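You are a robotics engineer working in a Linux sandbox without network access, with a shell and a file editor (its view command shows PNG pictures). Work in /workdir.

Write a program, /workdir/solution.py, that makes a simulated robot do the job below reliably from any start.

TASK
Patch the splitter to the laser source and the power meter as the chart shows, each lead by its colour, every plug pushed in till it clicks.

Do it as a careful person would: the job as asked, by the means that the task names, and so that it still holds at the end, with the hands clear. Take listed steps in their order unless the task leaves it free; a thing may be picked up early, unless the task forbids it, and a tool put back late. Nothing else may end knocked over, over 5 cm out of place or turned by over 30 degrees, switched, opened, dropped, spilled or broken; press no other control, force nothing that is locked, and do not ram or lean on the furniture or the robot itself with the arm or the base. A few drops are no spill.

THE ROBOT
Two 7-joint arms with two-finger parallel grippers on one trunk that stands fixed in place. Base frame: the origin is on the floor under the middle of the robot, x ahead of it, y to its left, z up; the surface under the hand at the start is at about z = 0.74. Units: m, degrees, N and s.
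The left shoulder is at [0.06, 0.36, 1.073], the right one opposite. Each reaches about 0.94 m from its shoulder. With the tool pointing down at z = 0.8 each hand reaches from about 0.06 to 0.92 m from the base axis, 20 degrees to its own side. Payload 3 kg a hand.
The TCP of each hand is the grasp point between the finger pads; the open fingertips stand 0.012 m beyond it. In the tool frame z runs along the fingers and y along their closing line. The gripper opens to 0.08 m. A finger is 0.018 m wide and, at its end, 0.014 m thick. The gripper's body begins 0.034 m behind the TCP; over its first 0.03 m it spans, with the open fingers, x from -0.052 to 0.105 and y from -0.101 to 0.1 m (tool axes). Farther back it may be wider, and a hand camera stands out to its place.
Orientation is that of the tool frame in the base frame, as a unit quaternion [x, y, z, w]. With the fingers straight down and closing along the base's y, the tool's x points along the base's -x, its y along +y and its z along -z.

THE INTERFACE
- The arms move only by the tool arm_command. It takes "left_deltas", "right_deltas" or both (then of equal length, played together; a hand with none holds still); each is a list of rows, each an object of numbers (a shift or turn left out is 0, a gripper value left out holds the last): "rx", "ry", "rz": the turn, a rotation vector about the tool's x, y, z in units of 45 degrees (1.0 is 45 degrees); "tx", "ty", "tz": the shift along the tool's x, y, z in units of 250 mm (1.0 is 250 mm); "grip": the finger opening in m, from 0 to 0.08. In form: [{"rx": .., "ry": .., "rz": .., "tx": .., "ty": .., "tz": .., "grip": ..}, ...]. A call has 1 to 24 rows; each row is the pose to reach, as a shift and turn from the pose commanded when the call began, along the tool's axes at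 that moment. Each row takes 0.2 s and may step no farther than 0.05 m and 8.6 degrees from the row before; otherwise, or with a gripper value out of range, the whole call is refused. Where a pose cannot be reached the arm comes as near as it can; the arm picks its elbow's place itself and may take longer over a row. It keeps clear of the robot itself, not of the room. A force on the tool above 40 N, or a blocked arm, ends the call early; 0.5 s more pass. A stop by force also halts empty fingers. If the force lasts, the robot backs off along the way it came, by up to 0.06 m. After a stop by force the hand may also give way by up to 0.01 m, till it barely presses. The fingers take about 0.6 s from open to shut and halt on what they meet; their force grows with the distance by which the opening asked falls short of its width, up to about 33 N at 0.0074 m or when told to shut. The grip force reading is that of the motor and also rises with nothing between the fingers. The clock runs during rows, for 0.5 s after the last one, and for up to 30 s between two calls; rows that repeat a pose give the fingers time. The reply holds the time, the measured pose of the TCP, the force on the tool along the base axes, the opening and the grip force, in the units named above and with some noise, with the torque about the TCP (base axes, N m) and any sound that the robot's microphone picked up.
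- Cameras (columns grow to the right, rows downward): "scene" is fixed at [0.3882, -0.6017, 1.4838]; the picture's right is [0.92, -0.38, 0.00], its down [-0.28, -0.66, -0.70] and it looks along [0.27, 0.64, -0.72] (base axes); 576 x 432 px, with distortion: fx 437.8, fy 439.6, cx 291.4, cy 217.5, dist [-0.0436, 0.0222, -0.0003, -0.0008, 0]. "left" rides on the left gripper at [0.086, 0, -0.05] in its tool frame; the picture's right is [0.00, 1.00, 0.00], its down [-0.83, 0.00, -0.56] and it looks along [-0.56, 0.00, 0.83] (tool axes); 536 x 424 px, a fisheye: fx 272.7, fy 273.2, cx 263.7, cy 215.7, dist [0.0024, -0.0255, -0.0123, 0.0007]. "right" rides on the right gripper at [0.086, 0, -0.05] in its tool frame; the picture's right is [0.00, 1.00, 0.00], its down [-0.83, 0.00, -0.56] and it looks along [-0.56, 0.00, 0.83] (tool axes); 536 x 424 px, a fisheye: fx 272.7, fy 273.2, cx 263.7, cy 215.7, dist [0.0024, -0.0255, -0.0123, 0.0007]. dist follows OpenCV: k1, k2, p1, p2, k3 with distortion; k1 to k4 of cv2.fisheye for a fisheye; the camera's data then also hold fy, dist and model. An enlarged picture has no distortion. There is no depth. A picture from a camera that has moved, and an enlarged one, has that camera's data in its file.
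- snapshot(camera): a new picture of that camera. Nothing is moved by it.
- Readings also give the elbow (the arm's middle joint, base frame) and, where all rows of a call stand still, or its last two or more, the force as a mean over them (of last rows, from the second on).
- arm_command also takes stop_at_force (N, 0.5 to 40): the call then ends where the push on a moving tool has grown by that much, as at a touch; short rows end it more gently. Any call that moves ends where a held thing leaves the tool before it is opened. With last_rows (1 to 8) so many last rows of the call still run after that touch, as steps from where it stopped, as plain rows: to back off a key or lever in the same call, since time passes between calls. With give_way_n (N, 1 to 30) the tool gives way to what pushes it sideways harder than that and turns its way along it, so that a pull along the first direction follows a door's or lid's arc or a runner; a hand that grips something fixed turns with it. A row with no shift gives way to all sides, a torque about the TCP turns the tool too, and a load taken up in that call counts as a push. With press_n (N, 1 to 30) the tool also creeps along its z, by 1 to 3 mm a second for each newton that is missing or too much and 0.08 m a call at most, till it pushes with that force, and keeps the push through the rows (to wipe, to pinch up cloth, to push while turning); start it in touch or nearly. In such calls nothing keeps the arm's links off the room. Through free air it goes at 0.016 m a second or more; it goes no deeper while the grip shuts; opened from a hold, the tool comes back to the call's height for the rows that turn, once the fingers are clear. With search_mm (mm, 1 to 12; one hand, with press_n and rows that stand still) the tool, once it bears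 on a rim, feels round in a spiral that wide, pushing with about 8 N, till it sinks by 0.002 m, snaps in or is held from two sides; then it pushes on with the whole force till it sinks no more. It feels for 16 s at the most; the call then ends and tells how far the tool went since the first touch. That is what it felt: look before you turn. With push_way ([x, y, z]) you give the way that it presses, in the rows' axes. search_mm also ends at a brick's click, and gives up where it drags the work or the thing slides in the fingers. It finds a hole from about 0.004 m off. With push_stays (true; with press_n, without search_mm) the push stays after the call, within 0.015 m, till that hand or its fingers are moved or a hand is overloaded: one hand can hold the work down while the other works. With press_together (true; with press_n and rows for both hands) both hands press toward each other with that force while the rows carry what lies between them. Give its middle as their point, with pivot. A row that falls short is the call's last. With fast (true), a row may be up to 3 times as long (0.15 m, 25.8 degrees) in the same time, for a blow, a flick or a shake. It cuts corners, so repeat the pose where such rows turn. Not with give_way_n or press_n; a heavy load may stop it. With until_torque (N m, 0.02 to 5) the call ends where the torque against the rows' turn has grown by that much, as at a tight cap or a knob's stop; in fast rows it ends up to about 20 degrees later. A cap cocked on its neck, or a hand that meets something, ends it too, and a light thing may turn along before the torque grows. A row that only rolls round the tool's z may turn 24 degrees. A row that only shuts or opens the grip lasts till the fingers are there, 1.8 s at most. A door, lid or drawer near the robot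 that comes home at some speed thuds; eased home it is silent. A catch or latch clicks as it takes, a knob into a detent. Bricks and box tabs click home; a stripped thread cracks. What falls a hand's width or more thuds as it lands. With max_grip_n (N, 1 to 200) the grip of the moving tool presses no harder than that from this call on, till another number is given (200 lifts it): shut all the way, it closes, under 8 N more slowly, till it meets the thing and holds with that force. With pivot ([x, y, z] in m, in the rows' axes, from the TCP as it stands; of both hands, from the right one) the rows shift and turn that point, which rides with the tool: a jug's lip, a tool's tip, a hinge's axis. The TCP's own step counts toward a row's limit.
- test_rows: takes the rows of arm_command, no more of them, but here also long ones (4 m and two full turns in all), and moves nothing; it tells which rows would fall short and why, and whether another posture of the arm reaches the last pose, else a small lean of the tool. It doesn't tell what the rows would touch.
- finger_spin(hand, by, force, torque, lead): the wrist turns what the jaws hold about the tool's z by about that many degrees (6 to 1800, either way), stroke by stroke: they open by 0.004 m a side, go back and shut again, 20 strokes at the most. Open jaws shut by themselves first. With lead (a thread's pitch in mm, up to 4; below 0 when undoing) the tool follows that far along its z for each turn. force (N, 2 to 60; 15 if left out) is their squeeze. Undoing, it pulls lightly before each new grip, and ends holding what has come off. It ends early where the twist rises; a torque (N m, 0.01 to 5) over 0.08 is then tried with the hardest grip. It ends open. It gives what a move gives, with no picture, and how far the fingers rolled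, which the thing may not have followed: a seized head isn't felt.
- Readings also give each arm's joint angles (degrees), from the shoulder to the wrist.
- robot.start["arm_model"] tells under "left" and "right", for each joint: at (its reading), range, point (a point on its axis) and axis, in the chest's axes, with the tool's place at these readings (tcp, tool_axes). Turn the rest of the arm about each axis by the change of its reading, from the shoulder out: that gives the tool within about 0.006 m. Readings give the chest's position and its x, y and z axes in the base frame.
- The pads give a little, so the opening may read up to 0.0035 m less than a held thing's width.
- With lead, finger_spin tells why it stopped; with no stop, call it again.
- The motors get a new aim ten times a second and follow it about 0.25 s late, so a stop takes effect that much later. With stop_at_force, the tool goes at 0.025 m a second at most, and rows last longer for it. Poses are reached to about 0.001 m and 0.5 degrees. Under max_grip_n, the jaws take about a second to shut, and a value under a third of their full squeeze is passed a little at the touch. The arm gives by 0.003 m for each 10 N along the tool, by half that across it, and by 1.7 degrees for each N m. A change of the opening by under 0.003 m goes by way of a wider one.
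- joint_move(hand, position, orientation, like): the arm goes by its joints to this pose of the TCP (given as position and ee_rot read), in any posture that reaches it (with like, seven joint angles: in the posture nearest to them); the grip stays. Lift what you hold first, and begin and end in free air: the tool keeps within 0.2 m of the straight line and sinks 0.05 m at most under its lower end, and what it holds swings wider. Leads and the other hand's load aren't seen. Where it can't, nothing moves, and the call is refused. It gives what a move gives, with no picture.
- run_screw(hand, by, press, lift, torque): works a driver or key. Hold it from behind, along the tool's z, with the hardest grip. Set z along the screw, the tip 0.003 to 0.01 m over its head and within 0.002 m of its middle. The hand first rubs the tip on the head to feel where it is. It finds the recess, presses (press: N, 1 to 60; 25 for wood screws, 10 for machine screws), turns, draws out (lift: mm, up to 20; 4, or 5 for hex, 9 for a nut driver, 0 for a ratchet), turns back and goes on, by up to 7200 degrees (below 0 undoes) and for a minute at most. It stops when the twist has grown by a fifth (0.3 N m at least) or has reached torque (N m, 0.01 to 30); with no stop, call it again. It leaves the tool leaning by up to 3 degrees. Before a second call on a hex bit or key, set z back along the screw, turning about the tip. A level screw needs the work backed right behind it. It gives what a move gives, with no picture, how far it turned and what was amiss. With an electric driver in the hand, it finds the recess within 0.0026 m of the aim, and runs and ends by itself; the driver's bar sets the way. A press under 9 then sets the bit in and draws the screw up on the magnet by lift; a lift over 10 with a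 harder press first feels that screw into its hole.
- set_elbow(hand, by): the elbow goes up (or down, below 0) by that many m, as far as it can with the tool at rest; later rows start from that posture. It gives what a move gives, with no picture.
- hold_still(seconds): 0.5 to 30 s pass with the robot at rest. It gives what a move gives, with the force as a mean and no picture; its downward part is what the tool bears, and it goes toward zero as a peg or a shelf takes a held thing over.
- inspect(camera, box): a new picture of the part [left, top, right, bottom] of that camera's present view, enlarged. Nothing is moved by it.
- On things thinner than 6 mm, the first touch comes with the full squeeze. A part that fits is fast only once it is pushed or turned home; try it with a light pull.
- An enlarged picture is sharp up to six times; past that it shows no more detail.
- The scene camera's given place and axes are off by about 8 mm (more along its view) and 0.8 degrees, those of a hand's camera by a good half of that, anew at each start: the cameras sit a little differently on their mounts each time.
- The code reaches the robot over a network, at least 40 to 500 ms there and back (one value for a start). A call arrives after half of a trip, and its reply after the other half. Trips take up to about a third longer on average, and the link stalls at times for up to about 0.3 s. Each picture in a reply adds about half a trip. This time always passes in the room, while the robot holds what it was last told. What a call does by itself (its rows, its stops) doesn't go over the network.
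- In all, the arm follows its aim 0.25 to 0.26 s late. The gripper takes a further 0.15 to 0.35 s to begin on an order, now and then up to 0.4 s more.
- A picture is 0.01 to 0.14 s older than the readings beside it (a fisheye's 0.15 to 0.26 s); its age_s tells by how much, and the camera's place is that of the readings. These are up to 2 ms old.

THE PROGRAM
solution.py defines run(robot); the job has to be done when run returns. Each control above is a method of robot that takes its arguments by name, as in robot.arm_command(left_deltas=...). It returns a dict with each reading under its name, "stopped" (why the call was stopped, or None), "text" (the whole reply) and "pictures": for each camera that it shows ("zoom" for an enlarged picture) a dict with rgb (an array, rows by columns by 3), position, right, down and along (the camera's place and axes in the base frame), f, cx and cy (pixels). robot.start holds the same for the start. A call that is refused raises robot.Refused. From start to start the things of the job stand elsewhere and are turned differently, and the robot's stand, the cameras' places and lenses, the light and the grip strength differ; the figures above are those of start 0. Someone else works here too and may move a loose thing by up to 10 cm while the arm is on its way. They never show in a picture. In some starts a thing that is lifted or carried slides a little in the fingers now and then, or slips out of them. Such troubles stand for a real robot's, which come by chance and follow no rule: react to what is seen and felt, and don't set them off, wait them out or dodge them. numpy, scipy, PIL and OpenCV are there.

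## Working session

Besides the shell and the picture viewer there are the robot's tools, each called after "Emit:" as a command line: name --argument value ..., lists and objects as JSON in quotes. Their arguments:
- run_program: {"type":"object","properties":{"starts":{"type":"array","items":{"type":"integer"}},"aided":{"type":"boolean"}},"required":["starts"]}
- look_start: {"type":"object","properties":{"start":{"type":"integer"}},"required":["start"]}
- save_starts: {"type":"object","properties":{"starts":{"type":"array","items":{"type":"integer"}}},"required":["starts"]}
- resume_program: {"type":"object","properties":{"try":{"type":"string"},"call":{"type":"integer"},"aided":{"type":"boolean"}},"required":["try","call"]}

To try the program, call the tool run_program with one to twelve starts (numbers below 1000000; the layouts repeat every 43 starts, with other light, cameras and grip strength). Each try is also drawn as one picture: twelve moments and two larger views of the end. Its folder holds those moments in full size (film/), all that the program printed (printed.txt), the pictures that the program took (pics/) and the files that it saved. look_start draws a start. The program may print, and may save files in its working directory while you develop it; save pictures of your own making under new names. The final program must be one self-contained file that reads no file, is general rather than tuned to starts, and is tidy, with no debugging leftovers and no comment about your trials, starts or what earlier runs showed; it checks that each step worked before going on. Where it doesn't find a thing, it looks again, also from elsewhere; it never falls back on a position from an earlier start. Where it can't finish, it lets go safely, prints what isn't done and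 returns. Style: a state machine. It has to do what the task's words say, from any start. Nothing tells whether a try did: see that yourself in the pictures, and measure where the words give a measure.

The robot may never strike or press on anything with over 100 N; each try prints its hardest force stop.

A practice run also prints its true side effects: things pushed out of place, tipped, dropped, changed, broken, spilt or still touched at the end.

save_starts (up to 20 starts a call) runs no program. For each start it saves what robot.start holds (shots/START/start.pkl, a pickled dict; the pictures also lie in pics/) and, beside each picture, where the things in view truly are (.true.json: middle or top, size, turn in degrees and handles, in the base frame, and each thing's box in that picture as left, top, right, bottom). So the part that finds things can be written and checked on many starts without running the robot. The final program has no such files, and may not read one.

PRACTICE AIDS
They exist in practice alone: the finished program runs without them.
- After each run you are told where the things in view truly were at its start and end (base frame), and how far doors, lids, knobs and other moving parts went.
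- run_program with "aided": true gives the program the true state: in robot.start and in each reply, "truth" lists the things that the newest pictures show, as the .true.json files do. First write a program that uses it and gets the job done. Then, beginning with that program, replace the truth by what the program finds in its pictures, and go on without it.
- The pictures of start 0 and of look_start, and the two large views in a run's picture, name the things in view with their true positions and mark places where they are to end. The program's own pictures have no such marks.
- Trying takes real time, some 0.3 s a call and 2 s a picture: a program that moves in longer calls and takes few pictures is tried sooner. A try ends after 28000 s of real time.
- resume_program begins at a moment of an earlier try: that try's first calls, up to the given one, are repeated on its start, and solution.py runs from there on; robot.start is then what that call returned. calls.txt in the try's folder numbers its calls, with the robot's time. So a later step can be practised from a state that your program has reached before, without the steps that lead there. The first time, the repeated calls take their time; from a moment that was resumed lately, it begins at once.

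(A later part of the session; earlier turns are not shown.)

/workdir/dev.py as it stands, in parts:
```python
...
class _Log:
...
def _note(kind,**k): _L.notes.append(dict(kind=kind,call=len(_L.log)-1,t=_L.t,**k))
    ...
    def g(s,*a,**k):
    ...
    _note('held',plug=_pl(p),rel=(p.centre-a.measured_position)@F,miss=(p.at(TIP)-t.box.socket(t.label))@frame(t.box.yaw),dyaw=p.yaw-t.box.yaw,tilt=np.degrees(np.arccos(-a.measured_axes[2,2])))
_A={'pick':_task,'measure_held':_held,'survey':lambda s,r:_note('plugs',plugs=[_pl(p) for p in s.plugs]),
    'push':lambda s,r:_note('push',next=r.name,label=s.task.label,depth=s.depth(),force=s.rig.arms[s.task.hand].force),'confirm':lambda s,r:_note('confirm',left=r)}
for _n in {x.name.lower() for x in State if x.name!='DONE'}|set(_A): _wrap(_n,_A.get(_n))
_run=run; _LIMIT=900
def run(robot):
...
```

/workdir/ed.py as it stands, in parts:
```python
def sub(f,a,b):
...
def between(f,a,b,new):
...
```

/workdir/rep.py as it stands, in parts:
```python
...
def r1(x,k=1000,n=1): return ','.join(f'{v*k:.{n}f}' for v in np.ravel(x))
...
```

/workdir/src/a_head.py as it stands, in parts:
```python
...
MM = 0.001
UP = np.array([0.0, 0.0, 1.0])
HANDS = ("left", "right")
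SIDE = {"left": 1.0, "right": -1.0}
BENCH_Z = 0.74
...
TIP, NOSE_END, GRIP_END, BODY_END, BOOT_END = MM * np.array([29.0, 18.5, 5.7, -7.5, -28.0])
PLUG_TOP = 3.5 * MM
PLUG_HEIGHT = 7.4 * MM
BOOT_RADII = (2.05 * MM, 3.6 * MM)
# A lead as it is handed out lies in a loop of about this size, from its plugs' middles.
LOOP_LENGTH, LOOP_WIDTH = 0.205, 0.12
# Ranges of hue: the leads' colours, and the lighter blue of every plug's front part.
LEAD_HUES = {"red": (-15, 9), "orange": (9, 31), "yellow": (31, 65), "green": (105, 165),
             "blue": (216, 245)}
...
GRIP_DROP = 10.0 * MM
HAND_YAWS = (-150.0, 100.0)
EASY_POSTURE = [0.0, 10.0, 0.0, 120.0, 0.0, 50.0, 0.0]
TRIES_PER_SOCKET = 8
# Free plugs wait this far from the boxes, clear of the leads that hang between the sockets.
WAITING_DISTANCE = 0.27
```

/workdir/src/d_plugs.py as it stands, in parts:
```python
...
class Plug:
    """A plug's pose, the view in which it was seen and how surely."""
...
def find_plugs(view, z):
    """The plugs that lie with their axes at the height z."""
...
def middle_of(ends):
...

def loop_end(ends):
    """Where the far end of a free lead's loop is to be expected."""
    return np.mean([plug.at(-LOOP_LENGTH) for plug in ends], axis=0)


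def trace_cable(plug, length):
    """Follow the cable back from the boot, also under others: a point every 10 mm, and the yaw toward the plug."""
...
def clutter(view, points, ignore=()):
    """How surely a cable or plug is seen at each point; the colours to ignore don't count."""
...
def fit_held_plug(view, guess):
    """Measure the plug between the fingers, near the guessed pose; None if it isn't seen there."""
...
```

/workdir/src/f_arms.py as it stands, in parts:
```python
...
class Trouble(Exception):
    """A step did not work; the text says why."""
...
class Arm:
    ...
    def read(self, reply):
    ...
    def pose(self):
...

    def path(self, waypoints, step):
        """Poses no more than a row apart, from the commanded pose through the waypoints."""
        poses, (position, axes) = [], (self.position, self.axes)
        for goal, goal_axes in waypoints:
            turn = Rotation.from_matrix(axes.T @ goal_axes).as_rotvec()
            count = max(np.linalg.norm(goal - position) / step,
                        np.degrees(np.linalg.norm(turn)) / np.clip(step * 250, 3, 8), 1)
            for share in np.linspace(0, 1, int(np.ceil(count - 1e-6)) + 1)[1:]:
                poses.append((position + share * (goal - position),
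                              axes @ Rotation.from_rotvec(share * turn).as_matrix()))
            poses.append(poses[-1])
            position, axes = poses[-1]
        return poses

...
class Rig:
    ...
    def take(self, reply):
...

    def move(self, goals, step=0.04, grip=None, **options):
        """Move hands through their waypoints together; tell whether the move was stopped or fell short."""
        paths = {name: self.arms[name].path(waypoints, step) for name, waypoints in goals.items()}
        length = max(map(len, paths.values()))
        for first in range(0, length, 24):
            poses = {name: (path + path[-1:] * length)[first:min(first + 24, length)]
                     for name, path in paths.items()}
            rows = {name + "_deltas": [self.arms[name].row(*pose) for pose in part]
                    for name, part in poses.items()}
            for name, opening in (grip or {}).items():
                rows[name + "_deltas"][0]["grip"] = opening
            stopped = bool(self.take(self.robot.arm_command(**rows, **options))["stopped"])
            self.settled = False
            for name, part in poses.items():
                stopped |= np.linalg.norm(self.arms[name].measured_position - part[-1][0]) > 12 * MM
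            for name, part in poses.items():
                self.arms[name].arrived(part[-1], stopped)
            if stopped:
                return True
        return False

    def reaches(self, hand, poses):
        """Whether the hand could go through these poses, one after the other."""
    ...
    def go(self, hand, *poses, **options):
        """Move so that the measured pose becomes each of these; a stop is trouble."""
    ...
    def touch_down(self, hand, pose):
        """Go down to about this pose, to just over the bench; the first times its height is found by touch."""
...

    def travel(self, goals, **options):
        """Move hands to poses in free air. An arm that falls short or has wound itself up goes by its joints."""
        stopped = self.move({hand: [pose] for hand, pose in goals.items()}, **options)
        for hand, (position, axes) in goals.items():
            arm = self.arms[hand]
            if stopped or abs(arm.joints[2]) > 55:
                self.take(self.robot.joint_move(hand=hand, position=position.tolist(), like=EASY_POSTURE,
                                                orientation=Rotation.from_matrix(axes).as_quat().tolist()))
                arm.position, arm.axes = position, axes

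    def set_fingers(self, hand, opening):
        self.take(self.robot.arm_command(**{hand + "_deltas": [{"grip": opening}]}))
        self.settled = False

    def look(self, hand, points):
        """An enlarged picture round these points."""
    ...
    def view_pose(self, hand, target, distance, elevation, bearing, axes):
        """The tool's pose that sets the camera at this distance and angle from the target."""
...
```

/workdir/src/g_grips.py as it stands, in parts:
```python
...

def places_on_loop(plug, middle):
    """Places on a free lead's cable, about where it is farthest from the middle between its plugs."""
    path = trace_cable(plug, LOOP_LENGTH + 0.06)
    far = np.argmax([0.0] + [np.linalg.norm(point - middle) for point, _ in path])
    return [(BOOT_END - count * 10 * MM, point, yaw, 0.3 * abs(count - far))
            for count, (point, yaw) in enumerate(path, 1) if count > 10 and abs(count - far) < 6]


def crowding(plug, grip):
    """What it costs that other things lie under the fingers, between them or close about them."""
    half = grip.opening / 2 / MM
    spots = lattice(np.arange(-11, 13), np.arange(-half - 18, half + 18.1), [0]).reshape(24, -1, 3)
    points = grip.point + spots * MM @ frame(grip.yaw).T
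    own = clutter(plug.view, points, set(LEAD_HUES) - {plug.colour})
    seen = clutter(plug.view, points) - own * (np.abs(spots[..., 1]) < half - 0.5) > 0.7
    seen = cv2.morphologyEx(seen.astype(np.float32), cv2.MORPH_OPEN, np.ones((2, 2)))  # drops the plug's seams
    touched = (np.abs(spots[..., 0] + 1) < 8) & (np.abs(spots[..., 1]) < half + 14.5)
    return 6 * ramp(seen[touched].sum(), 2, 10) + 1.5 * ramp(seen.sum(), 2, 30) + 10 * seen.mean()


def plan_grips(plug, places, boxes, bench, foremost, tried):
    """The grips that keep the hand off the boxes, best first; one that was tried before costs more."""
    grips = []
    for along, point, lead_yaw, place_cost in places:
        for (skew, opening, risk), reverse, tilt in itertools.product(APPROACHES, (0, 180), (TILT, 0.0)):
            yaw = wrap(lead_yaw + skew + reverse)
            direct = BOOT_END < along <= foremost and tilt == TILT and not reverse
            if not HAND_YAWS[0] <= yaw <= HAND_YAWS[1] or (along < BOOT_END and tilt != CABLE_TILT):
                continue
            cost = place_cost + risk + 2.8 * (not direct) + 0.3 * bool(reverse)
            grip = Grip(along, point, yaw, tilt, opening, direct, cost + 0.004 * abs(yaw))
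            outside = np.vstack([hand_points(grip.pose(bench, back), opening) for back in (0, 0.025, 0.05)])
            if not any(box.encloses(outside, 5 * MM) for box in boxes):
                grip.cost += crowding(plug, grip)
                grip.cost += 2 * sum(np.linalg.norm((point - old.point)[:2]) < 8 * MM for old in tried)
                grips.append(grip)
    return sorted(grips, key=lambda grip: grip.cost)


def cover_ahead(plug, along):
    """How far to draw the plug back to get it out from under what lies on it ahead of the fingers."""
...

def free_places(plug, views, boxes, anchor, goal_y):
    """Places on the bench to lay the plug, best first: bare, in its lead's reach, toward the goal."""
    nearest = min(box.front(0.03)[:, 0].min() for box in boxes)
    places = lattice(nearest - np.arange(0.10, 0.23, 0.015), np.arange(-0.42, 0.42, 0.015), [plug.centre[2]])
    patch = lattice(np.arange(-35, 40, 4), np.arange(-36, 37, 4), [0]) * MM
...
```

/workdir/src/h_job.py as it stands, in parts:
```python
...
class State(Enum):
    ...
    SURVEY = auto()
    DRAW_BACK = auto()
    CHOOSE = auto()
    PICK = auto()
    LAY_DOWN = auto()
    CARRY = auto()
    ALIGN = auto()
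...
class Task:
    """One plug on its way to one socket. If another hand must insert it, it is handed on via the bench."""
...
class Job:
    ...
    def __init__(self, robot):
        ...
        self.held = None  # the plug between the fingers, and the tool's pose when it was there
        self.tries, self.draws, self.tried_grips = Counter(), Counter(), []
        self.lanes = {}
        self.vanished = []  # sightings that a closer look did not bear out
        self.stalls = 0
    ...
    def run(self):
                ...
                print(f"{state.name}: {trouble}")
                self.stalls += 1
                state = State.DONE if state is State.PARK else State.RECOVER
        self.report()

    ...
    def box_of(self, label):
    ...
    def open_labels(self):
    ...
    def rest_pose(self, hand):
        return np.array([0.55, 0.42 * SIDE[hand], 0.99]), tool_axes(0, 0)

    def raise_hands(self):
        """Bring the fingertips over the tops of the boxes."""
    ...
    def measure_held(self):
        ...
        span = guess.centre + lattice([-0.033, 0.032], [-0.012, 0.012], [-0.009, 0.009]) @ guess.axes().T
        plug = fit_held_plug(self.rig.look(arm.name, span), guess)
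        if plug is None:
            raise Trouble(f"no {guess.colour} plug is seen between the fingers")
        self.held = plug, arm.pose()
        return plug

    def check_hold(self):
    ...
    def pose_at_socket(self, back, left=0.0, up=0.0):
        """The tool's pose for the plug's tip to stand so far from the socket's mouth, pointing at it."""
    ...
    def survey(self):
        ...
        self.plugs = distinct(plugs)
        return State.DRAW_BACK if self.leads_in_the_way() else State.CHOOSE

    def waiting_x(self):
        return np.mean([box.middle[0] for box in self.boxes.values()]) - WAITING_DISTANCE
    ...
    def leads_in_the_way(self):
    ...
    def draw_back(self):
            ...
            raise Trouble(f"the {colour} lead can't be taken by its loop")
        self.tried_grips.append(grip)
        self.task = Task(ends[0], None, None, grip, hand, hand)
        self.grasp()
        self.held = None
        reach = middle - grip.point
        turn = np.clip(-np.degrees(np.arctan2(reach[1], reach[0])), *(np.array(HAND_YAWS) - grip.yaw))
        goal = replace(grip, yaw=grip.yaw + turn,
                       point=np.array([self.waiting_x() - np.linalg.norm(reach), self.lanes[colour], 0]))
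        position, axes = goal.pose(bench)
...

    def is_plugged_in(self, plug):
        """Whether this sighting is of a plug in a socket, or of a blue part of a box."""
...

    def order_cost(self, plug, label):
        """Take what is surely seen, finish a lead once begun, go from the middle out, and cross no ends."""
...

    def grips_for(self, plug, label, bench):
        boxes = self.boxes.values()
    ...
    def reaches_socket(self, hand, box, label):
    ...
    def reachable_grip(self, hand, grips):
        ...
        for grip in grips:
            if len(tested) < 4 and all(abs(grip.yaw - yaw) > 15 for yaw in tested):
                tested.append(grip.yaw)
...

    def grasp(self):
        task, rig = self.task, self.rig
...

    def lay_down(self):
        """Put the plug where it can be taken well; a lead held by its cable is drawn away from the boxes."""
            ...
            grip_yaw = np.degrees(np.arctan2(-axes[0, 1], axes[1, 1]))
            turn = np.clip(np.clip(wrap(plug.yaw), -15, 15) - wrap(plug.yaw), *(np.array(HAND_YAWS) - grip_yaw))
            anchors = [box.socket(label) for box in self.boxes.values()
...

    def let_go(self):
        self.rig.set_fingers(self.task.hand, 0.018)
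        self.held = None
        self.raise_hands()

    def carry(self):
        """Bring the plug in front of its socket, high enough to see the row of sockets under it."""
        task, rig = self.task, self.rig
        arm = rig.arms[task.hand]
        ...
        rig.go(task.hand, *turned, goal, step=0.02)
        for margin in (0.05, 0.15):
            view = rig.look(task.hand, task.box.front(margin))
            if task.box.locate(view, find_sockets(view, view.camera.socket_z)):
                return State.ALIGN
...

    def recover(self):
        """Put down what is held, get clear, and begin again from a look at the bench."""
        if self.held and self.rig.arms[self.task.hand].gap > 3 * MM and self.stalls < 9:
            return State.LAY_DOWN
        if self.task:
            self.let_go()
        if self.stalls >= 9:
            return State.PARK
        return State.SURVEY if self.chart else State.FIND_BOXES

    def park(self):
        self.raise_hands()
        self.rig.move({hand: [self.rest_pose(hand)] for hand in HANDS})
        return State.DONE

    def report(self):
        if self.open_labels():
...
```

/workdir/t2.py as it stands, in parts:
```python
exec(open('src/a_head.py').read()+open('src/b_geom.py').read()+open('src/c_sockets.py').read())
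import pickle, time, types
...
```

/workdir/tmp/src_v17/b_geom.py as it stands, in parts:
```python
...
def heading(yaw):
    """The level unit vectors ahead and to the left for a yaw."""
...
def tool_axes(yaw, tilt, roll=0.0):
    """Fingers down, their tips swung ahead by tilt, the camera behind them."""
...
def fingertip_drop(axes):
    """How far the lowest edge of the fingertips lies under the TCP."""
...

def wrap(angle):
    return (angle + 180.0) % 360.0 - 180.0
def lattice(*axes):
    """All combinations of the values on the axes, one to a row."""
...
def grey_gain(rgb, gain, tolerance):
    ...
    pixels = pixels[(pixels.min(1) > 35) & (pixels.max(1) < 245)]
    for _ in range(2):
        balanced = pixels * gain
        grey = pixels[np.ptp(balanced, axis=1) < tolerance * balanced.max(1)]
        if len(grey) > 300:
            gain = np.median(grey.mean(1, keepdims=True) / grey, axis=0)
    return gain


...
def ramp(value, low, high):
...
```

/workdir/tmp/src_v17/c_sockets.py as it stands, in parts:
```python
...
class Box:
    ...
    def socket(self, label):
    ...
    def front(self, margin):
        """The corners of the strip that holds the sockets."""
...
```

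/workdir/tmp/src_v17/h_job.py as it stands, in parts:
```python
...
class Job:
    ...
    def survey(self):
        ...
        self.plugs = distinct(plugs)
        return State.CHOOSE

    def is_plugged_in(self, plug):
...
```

```bash
cd /workdir && cp -r src tmp/src_v19 && python3 - <<'E'
from ed import *
# ---- head
sub('a_head.py','''HAND_YAWS = (-150.0, 100.0)
EASY_POSTURE = [0.0, 10.0, 0.0, 120.0, 0.0, 50.0, 0.0]
TRIES_PER_SOCKET = 8
''','''SHOULDER = (0.06, 0.36)
EASY_POSTURE = [0.0, 10.0, 0.0, 120.0, 0.0, 50.0, 0.0]
TRIES_PER_SOCKET = 8
LIFTS_PER_LEAD = 5
MOST_STALLS = 12
''')
sub('a_head.py','''# A lead as it is handed out lies in a loop of about this size, from its plugs' middles.
LOOP_LENGTH, LOOP_WIDTH = 0.205, 0.12
''','''# A lead's cable from boot to boot; laid in a U, its bend is LOOP_LENGTH behind the plugs' middles.
CABLE_LENGTH, LOOP_LENGTH = 0.42, 0.205
''')
sub('b_geom.py','''def wrap(angle):''','''def yaw_range(hand, point):
    """The yaws that the wrist allows over this point: it turns farther toward the other arm's side."""
    bearing = np.degrees(np.arctan2(point[1] - SIDE[hand] * SHOULDER[1], point[0] - SHOULDER[0]))
    return np.sort([bearing + SIDE[hand] * 108, -SIDE[hand] * 160])


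def wrap(angle):''')
# ---- arms
sub('f_arms.py','''    def path(self, waypoints, step):
        """Poses no more than a row apart, from the commanded pose through the waypoints."""
''','''    def path(self, waypoints, step, gentle):
        """Poses no more than a row apart, from the commanded pose through the waypoints.

        A gentle path starts and ends each leg softly, so that what hangs from the hand doesn't swing.
        """
''')
sub('f_arms.py','''            for share in np.linspace(0, 1, int(np.ceil(count - 1e-6)) + 1)[1:]:
''','''            shares = np.linspace(0, 1, int(np.ceil(max(1.6 * count, 23) if gentle else count - 1e-6)) + 1)[1:]
            for share in np.sin(shares * np.pi / 2) ** 2 if gentle else shares:
''')
sub('f_arms.py','''    def move(self, goals, step=0.04, grip=None, **options):''','''    def move(self, goals, step=0.04, gentle=False, grip=None, **options):''')
sub('f_arms.py','''.path(waypoints, step) for''','''.path(waypoints, step, gentle) for''')
between('f_arms.py','    def travel(','    def set_fingers','''    def travel(self, goals, **options):
        """Move hands to poses in free air. An arm that falls short or has wound itself up goes by its joints."""
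        stopped = self.move({hand: [pose] for hand, pose in goals.items()}, **options)
        for hand, (position, axes) in goals.items():
            arm = self.arms[hand]
            if stopped or abs(arm.joints[2]) > 40:
                self.take(self.robot.joint_move(hand=hand, position=[0.64, *position[1:]], like=EASY_POSTURE,
                                                orientation=Rotation.from_matrix(axes).as_quat().tolist()))
                arm.position, arm.axes = arm.pose()
                self.move({hand: [(position, axes)]})

''')
# ---- grips
between('g_grips.py','def places_on_loop','def crowding','''def places_on_loop(plug):
    """Places about half way along a free lead's cable."""
    return [(BOOT_END - count * 10 * MM, point, yaw, 0.5 * abs(count - CABLE_LENGTH / (20 * MM)))
            for count, (point, yaw) in enumerate(trace_cable(plug, CABLE_LENGTH / 2 + 0.05), 1) if count > 12]


''')
sub('g_grips.py','''            if not HAND_YAWS[0] <= yaw <= HAND_YAWS[1] or (along < BOOT_END and tilt != CABLE_TILT):
''','''            if along < BOOT_END and tilt:
''')
sub('g_grips.py','''def free_places(plug''','''def places_to_spread(colour, views, xs, goal_y, tried):
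    """Places for the plugs of a lead that is spread out, best first: bare, far back, near the goal."""
    places = lattice(xs, goal_y + np.arange(-0.16, 0.161, 0.01), [BENCH_Z])
    patch = lattice(np.arange(-45, 44, 3), np.arange(-66, 67, 3), [0]) * MM
    crowded = np.max([clutter(view, places[:, None] + patch, (colour,)) for view in views], axis=0)
    cost = 60 * crowded.mean(1) + 8 * np.abs(places[:, 1] - goal_y) + 10 * np.abs(places[:, 0] - xs[0])
    for old in tried:
        cost += np.linalg.norm(places - old, axis=1) < 0.02
    return places[np.argsort(cost)]


def free_places(plug''')
# ---- job
sub('h_job.py','''    DRAW_BACK = auto()
    CHOOSE = auto()
''','''    CHOOSE = auto()
    LIFT = auto()
    SPREAD = auto()
''')
sub('h_job.py','''        self.tries, self.draws, self.tried_grips = Counter(), Counter(), []
        self.lanes = {}
''','''        self.colour = None  # the lead that is being worked on
        self.lifter = None  # the hand from which that lead hangs
        self.spread_out = set()
        self.tries, self.lifts, self.setbacks = Counter(), Counter(), Counter()
        self.tried_grips, self.tried_places = [], []
''')
sub('h_job.py','''                self.stalls += 1
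''','''                self.stalls += 1
                self.setbacks[self.colour] += 1
''')
sub('h_job.py','''        return np.array([0.55, 0.42 * SIDE[hand], 0.99]), tool_axes(0, 0)''','''        return np.array([0.6, 0.36 * SIDE[hand] - 0.04, 1.03]), tool_axes(0, 0)''')
sub('h_job.py','''        plug = fit_held_plug(self.rig.look(arm.name, span), guess)
        if plug is None:
            raise Trouble(f"no {guess.colour} plug is seen between the fingers")
        self.held = plug, arm.pose()
        return plug
''','''        for _ in range(2):
            plug = fit_held_plug(self.rig.look(arm.name, span), guess)
            if plug:
                self.held = plug, arm.pose()
                return plug
        raise Trouble(f"no {guess.colour} plug is seen between the fingers")
''')
sub('h_job.py','''        return State.DRAW_BACK if self.leads_in_the_way() else State.CHOOSE
''','''        return State.CHOOSE
''')
between('h_job.py','    def waiting_x','    def is_plugged_in','')
between('h_job.py','    def order_cost','    def grips_for','''    def ends_of(self, colour):
        """The loose plugs of this lead that are seen most surely."""
        def doubt(plug):
            return sum(np.linalg.norm(plug.centre - old.centre) < 0.015 for old in self.vanished) * 0.2 - plug.score

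        loose = sum(self.chart[label] == colour for label in self.open_labels())
        return sorted((plug for plug in self.plugs if plug.colour == colour), key=doubt)[:loose]

    def is_begun(self, colour):
        return any(colour in box.plugged.values() for box in self.boxes.values())

    def socket_ys(self, colour):
        return [self.box_of(label).socket(label)[1] for label in self.chart if self.chart[label] == colour]

    def lead_cost(self, colour):
        """Finish a lead once begun, go from the middle of the bench outward, and put off what gives trouble."""
        ends = self.ends_of(colour)
        middle = np.mean([self.socket_ys(other) for other in LEAD_HUES])
        cost = 4 * abs(middle_of(ends)[1] - middle) if ends else 1.5
        return cost - 4 * self.is_begun(colour) - 2 * (self.lifts[colour] > 0) + 0.7 * self.setbacks[colour]

    def order_cost(self, plug, label):
        """Of a lead's two ends, begin with the one that is nearer its socket, and don't cross them."""
        y, goal = plug.centre[1], self.box_of(label).socket(label)[1]
        cost = 0.8 * self.tries[label] + 7 * ramp(plug.score, 0.7, 0.5) + 6 * abs(goal - y)
        for other in self.ends_of(plug.colour):
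            cost += 4 * ((y - other.centre[1]) * (goal - np.mean(self.socket_ys(plug.colour))) < 0)
        return cost

    def choose(self):
        """Take the next lead. It is lifted and spread out till it lies well; then take a plug, a socket and a hand."""
        labels = [label for label in self.open_labels() if self.tries[label] < TRIES_PER_SOCKET]
        if not labels:
            return State.CHECK
        self.colour = colour = min((self.chart[label] for label in labels), key=self.lead_cost)
        ends = self.ends_of(colour)
        if not ends:
            raise Trouble(f"no loose {colour} plug is seen")
        options = [(plug, label, self.grips_for(plug, label, BENCH_Z))
                   for plug in ends for label in labels if self.chart[label] == colour]
        options = [option for option in options if option[2]]
        if not self.is_begun(colour) and self.lifts[colour] < LIFTS_PER_LEAD:
            easy = {id(plug) for plug, _, grips in options if grips[0].cost < 2.5 + 0.5 * self.lifts[colour]}
            if colour not in self.spread_out or len(easy) < 2 or not lie_side_by_side(ends):
                return State.LIFT
        for plug, label, grips in sorted(options, key=lambda option: option[2][0].cost + self.order_cost(*option[:2])):
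            box = self.box_of(label)
            near_first = sorted(HANDS, key=lambda hand: -SIDE[hand] * (box.socket(label) + plug.centre)[1])
            inserters = [hand for hand in near_first if self.reaches_socket(hand, box, label)]
            ways = [(hand, self.reachable_grip(hand, grips)) for hand in near_first if inserters]
            ways = [(grip.cost + 3 * (hand not in inserters) + 0.3 * count, hand, grip)
                    for count, (hand, grip) in enumerate(ways) if grip]
            if ways:
                _, hand, grip = min(ways, key=lambda way: way[0])
                self.task = Task(plug, box, label, grip, hand, hand if hand in inserters else inserters[0])
                return State.PICK
        raise Trouble(f"no {colour} plug is seen where a hand can take it")

    def lift(self):
        """Pinch the lead half way along and raise it slowly till it hangs clear of all the others."""
        rig, colour, ends = self.rig, self.colour, self.ends_of(self.colour)
        self.lifts[colour] += 1
        self.spread_out.discard(colour)
        centre = (loop_end(ends) + middle_of(ends)) / 2
        hand, idle = HANDS if centre[1] + np.mean(self.socket_ys(colour)) > -0.04 else HANDS[::-1]
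        arm, bench = rig.arms[hand], self.bench(hand)
        rig.move({hand: [rig.view_pose(hand, centre, 0.3, 72, 0, tool_axes(0, -10))], idle: [self.rest_pose(idle)]})
        view = rig.look(hand, centre + lattice([-0.15, 0.15], [-0.13, 0.13], [0]))
        ends = [plug for plug in find_plugs(view, bench + PLUG_HEIGHT)
                if plug.colour == colour and not self.is_plugged_in(plug)][:2]
        grips = [grip for plug in ends
                 for grip in plan_grips(plug, places_on_loop(plug), self.boxes.values(), bench, 0, self.tried_grips)]
        grip = self.reachable_grip(hand, sorted(grips, key=lambda grip: grip.cost + 0.02 * abs(grip.yaw + 90 * SIDE[hand])))
        if grip is None:
            raise Trouble(f"the {colour} lead can't be taken by its loop")
        self.grasp(hand, grip)
        self.lifter = hand
        x, y, z = arm.measured_position
        rig.go(hand, (np.array([min(x, 0.48), y, z + 0.29]), arm.measured_axes), step=0.01, stop_at_force=4)
        if arm.gap < 0.5 * MM:
            raise Trouble(f"the {colour} lead has left the fingers")
        return State.SPREAD

    def spread(self):
        """Let the hanging plugs down on a bare place and draw the loop back from them, so that they point ahead."""
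        rig, hand, colour = self.rig, self.lifter, self.colour
        waiting_x = np.mean([box.middle[0] for box in self.boxes.values()]) - WAITING_DISTANCE
        forward = [] if any(box.plugged for box in self.boxes.values()) else [0.03, 0.06, 0.09]
        xs = waiting_x + np.array([0.0, -0.02, *forward])
        axes = tool_axes(-90 * SIDE[hand], 0)
        for place in places_to_spread(colour, self.views, xs, np.mean(self.socket_ys(colour)), self.tried_places)[:60:6]:
            bend = np.array([place[0] - LOOP_LENGTH, place[1], self.bench(hand) + fingertip_drop(axes)])
            arc = [(bend + [x, 0, z], axes) for x, z in ((0.255, 0.285), (0.185, 0.225), (0.075, 0.13), (0, 0.005))]
            if rig.reaches(hand, arc):
                break
        else:
            raise Trouble("no place to spread the lead is in reach")
        self.tried_places.append(place)
        rig.go(hand, *arc, gentle=True)
        self.spread_out.add(colour)
        self.drop_loop()
        return State.SURVEY

    def drop_loop(self):
        hand, self.lifter = self.lifter, None
        position, axes = self.rig.arms[hand].pose()
        self.rig.set_fingers(hand, 0.018)
        self.rig.move({hand: [(position + 0.04 * UP, axes), (position + [0.14, 0, 0.14], axes)]})

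''')
sub('h_job.py','''            if len(tested) < 4 and all(abs(grip.yaw - yaw) > 15 for yaw in tested):''','''            low, high = yaw_range(hand, grip.point)
            if low < grip.yaw < high and len(tested) < 4 and all(abs(grip.yaw - yaw) > 15 for yaw in tested):''')
sub('h_job.py','''        self.tried_grips.append(grip)
        self.grasp()
        if grip.along < BOOT_END:
            return State.LAY_DOWN
        rig.go(hand, (arm.measured_position + 3 * MM * UP - heading(self.held[0].yaw)[0] * cover_ahead(plug, grip.along),
                      arm.measured_axes), step=0.01)
        square = 7.4 * MM < arm.gap < 9.4 * MM
''','''        self.grasp(hand, grip)
        yaw = plug.yaw + wrap(2 * (grip.yaw - plug.yaw)) / 2
        centre = arm.measured_position - heading(yaw)[0] * ((arm.measured_position - plug.centre) @ plug.axes()[:, 0])
        centre[2] = bench + PLUG_TOP
        self.held = Plug(plug.colour, centre, yaw), arm.pose()
        if grip.along < BOOT_END:
            return State.LAY_DOWN
        rig.go(hand, (arm.measured_position + 3 * MM * UP - heading(yaw)[0] * cover_ahead(plug, grip.along),
                      arm.measured_axes), step=0.01)
        square = 7.4 * MM < arm.gap < 9.4 * MM
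        if not square:
            self.spread_out.discard(plug.colour)
''')
between('h_job.py','    def grasp(self','    def lay_down','''    def grasp(self, hand, grip):
        rig, bench = self.rig, self.bench(hand)
        self.tried_grips.append(grip)
        rig.move({hand: [grip.pose(bench, 0.115)]}, step=0.02, grip={hand: grip.opening})
        rig.go(hand, grip.pose(bench, 0.016), step=0.01, stop_at_force=8)
        rig.touch_down(hand, grip.pose(bench))
        rig.set_fingers(hand, 0.0)
        if rig.arms[hand].gap < (0.5 * MM if grip.along < BOOT_END else 3 * MM):
            raise Trouble(f"the fingers missed the {self.colour} lead")

''')
sub('h_job.py','''            turn = np.clip(np.clip(wrap(plug.yaw), -15, 15) - wrap(plug.yaw), *(np.array(HAND_YAWS) - grip_yaw))''',
'''            turn = np.clip(np.clip(wrap(plug.yaw), -15, 15) - wrap(plug.yaw), *(yaw_range(hand, position) * 0.9 - grip_yaw))''')
sub('h_job.py','''        for margin in (0.05, 0.15):
            view = rig.look(task.hand, task.box.front(margin))
''','''        for margin, left in ((0.05, 0.0), (0.15, 0.03), (0.15, -0.03)):
            if left:
                rig.go(task.hand, self.pose_at_socket(0.07, left, 0.06), step=0.02)
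            view = rig.look(task.hand, task.box.front(margin))
''')
between('h_job.py','    def recover(self','    def park','''    def recover(self):
        """Put down what is held, get clear, and begin again from a look at the bench."""
        if self.lifter:
            arm = self.rig.arms[self.lifter]
            x, y, z = arm.position
            low = self.bench(arm.name) + 0.025
            self.rig.move({arm.name: [(np.array([max(x - 0.7 * (z - low), 0.32), y, low]), arm.axes)]}, step=0.02)
            self.drop_loop()
        elif self.held and self.rig.arms[self.task.hand].gap > 3 * MM and self.stalls < MOST_STALLS:
            return State.LAY_DOWN
        self.let_go()
        if self.stalls >= MOST_STALLS:
            return State.PARK
        return State.SURVEY if self.chart else State.FIND_BOXES

''')
between('h_job.py','    def let_go','    def carry','''    def let_go(self):
        for hand, arm in self.rig.arms.items():
            if arm.gap < 0.013:
                self.rig.set_fingers(hand, 0.018)
        self.held = None
        self.raise_hands()

''')
sub('d_plugs.py','''def loop_end(ends):''','''def lie_side_by_side(ends):
    """Whether both plugs of a lead point toward the boxes, with room for a finger between them."""
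    return (len(ends) == 2 and all(abs(plug.yaw) < 45 for plug in ends)
            and abs(ends[0].centre[1] - ends[1].centre[1]) > 0.03)


def loop_end(ends):''')
E
cat > /tmp/p.py <<'E'
import re
s=open('/workdir/dev.py').read()
s=s.replace("_A={'pick':_task,","def _grasp(s,r):\n    g=s.tried_grips[-1]; _note('grasp',colour=s.colour,grip=dict(vars(g)),gaps={h:a.gap for h,a in s.rig.arms.items()})\n_A={'grasp':_grasp,'spread':lambda s,r:_note('spread',place=s.tried_places[-1]),'pick':_task,")
s=s.replace('_LIMIT=900','_LIMIT=1100')
open('/workdir/dev.py','w').write(s)
s=open('/workdir/rep.py').read()
s=s.replace("        pass\n","        if k=='grasp' and n['grip']['along']<-0.13: g=n['grip']; line+=f\"LIFT {n['colour']} ({r1(g['point'][:2],n=0)}) s{g['along']*1000:.0f} y{g['yaw']:.0f} c{g['cost']:.1f} gap{min(n['gaps'].values())*1000:.1f} @{n['call']} \"\n        if k=='spread': line+=f\"to ({r1(n['place'][:2],n=0)}) \"\n")
open('/workdir/rep.py','w').write(s)
E
python3 /tmp/p.py; cat src/*.py dev.py > solution.py; python3 -c "import solution"; grep -n "HAND_YAWS\|CABLE_TILT\|peek\|LOOP_WIDTH\|self.draws" solution.py
```

```text
(no output)
```

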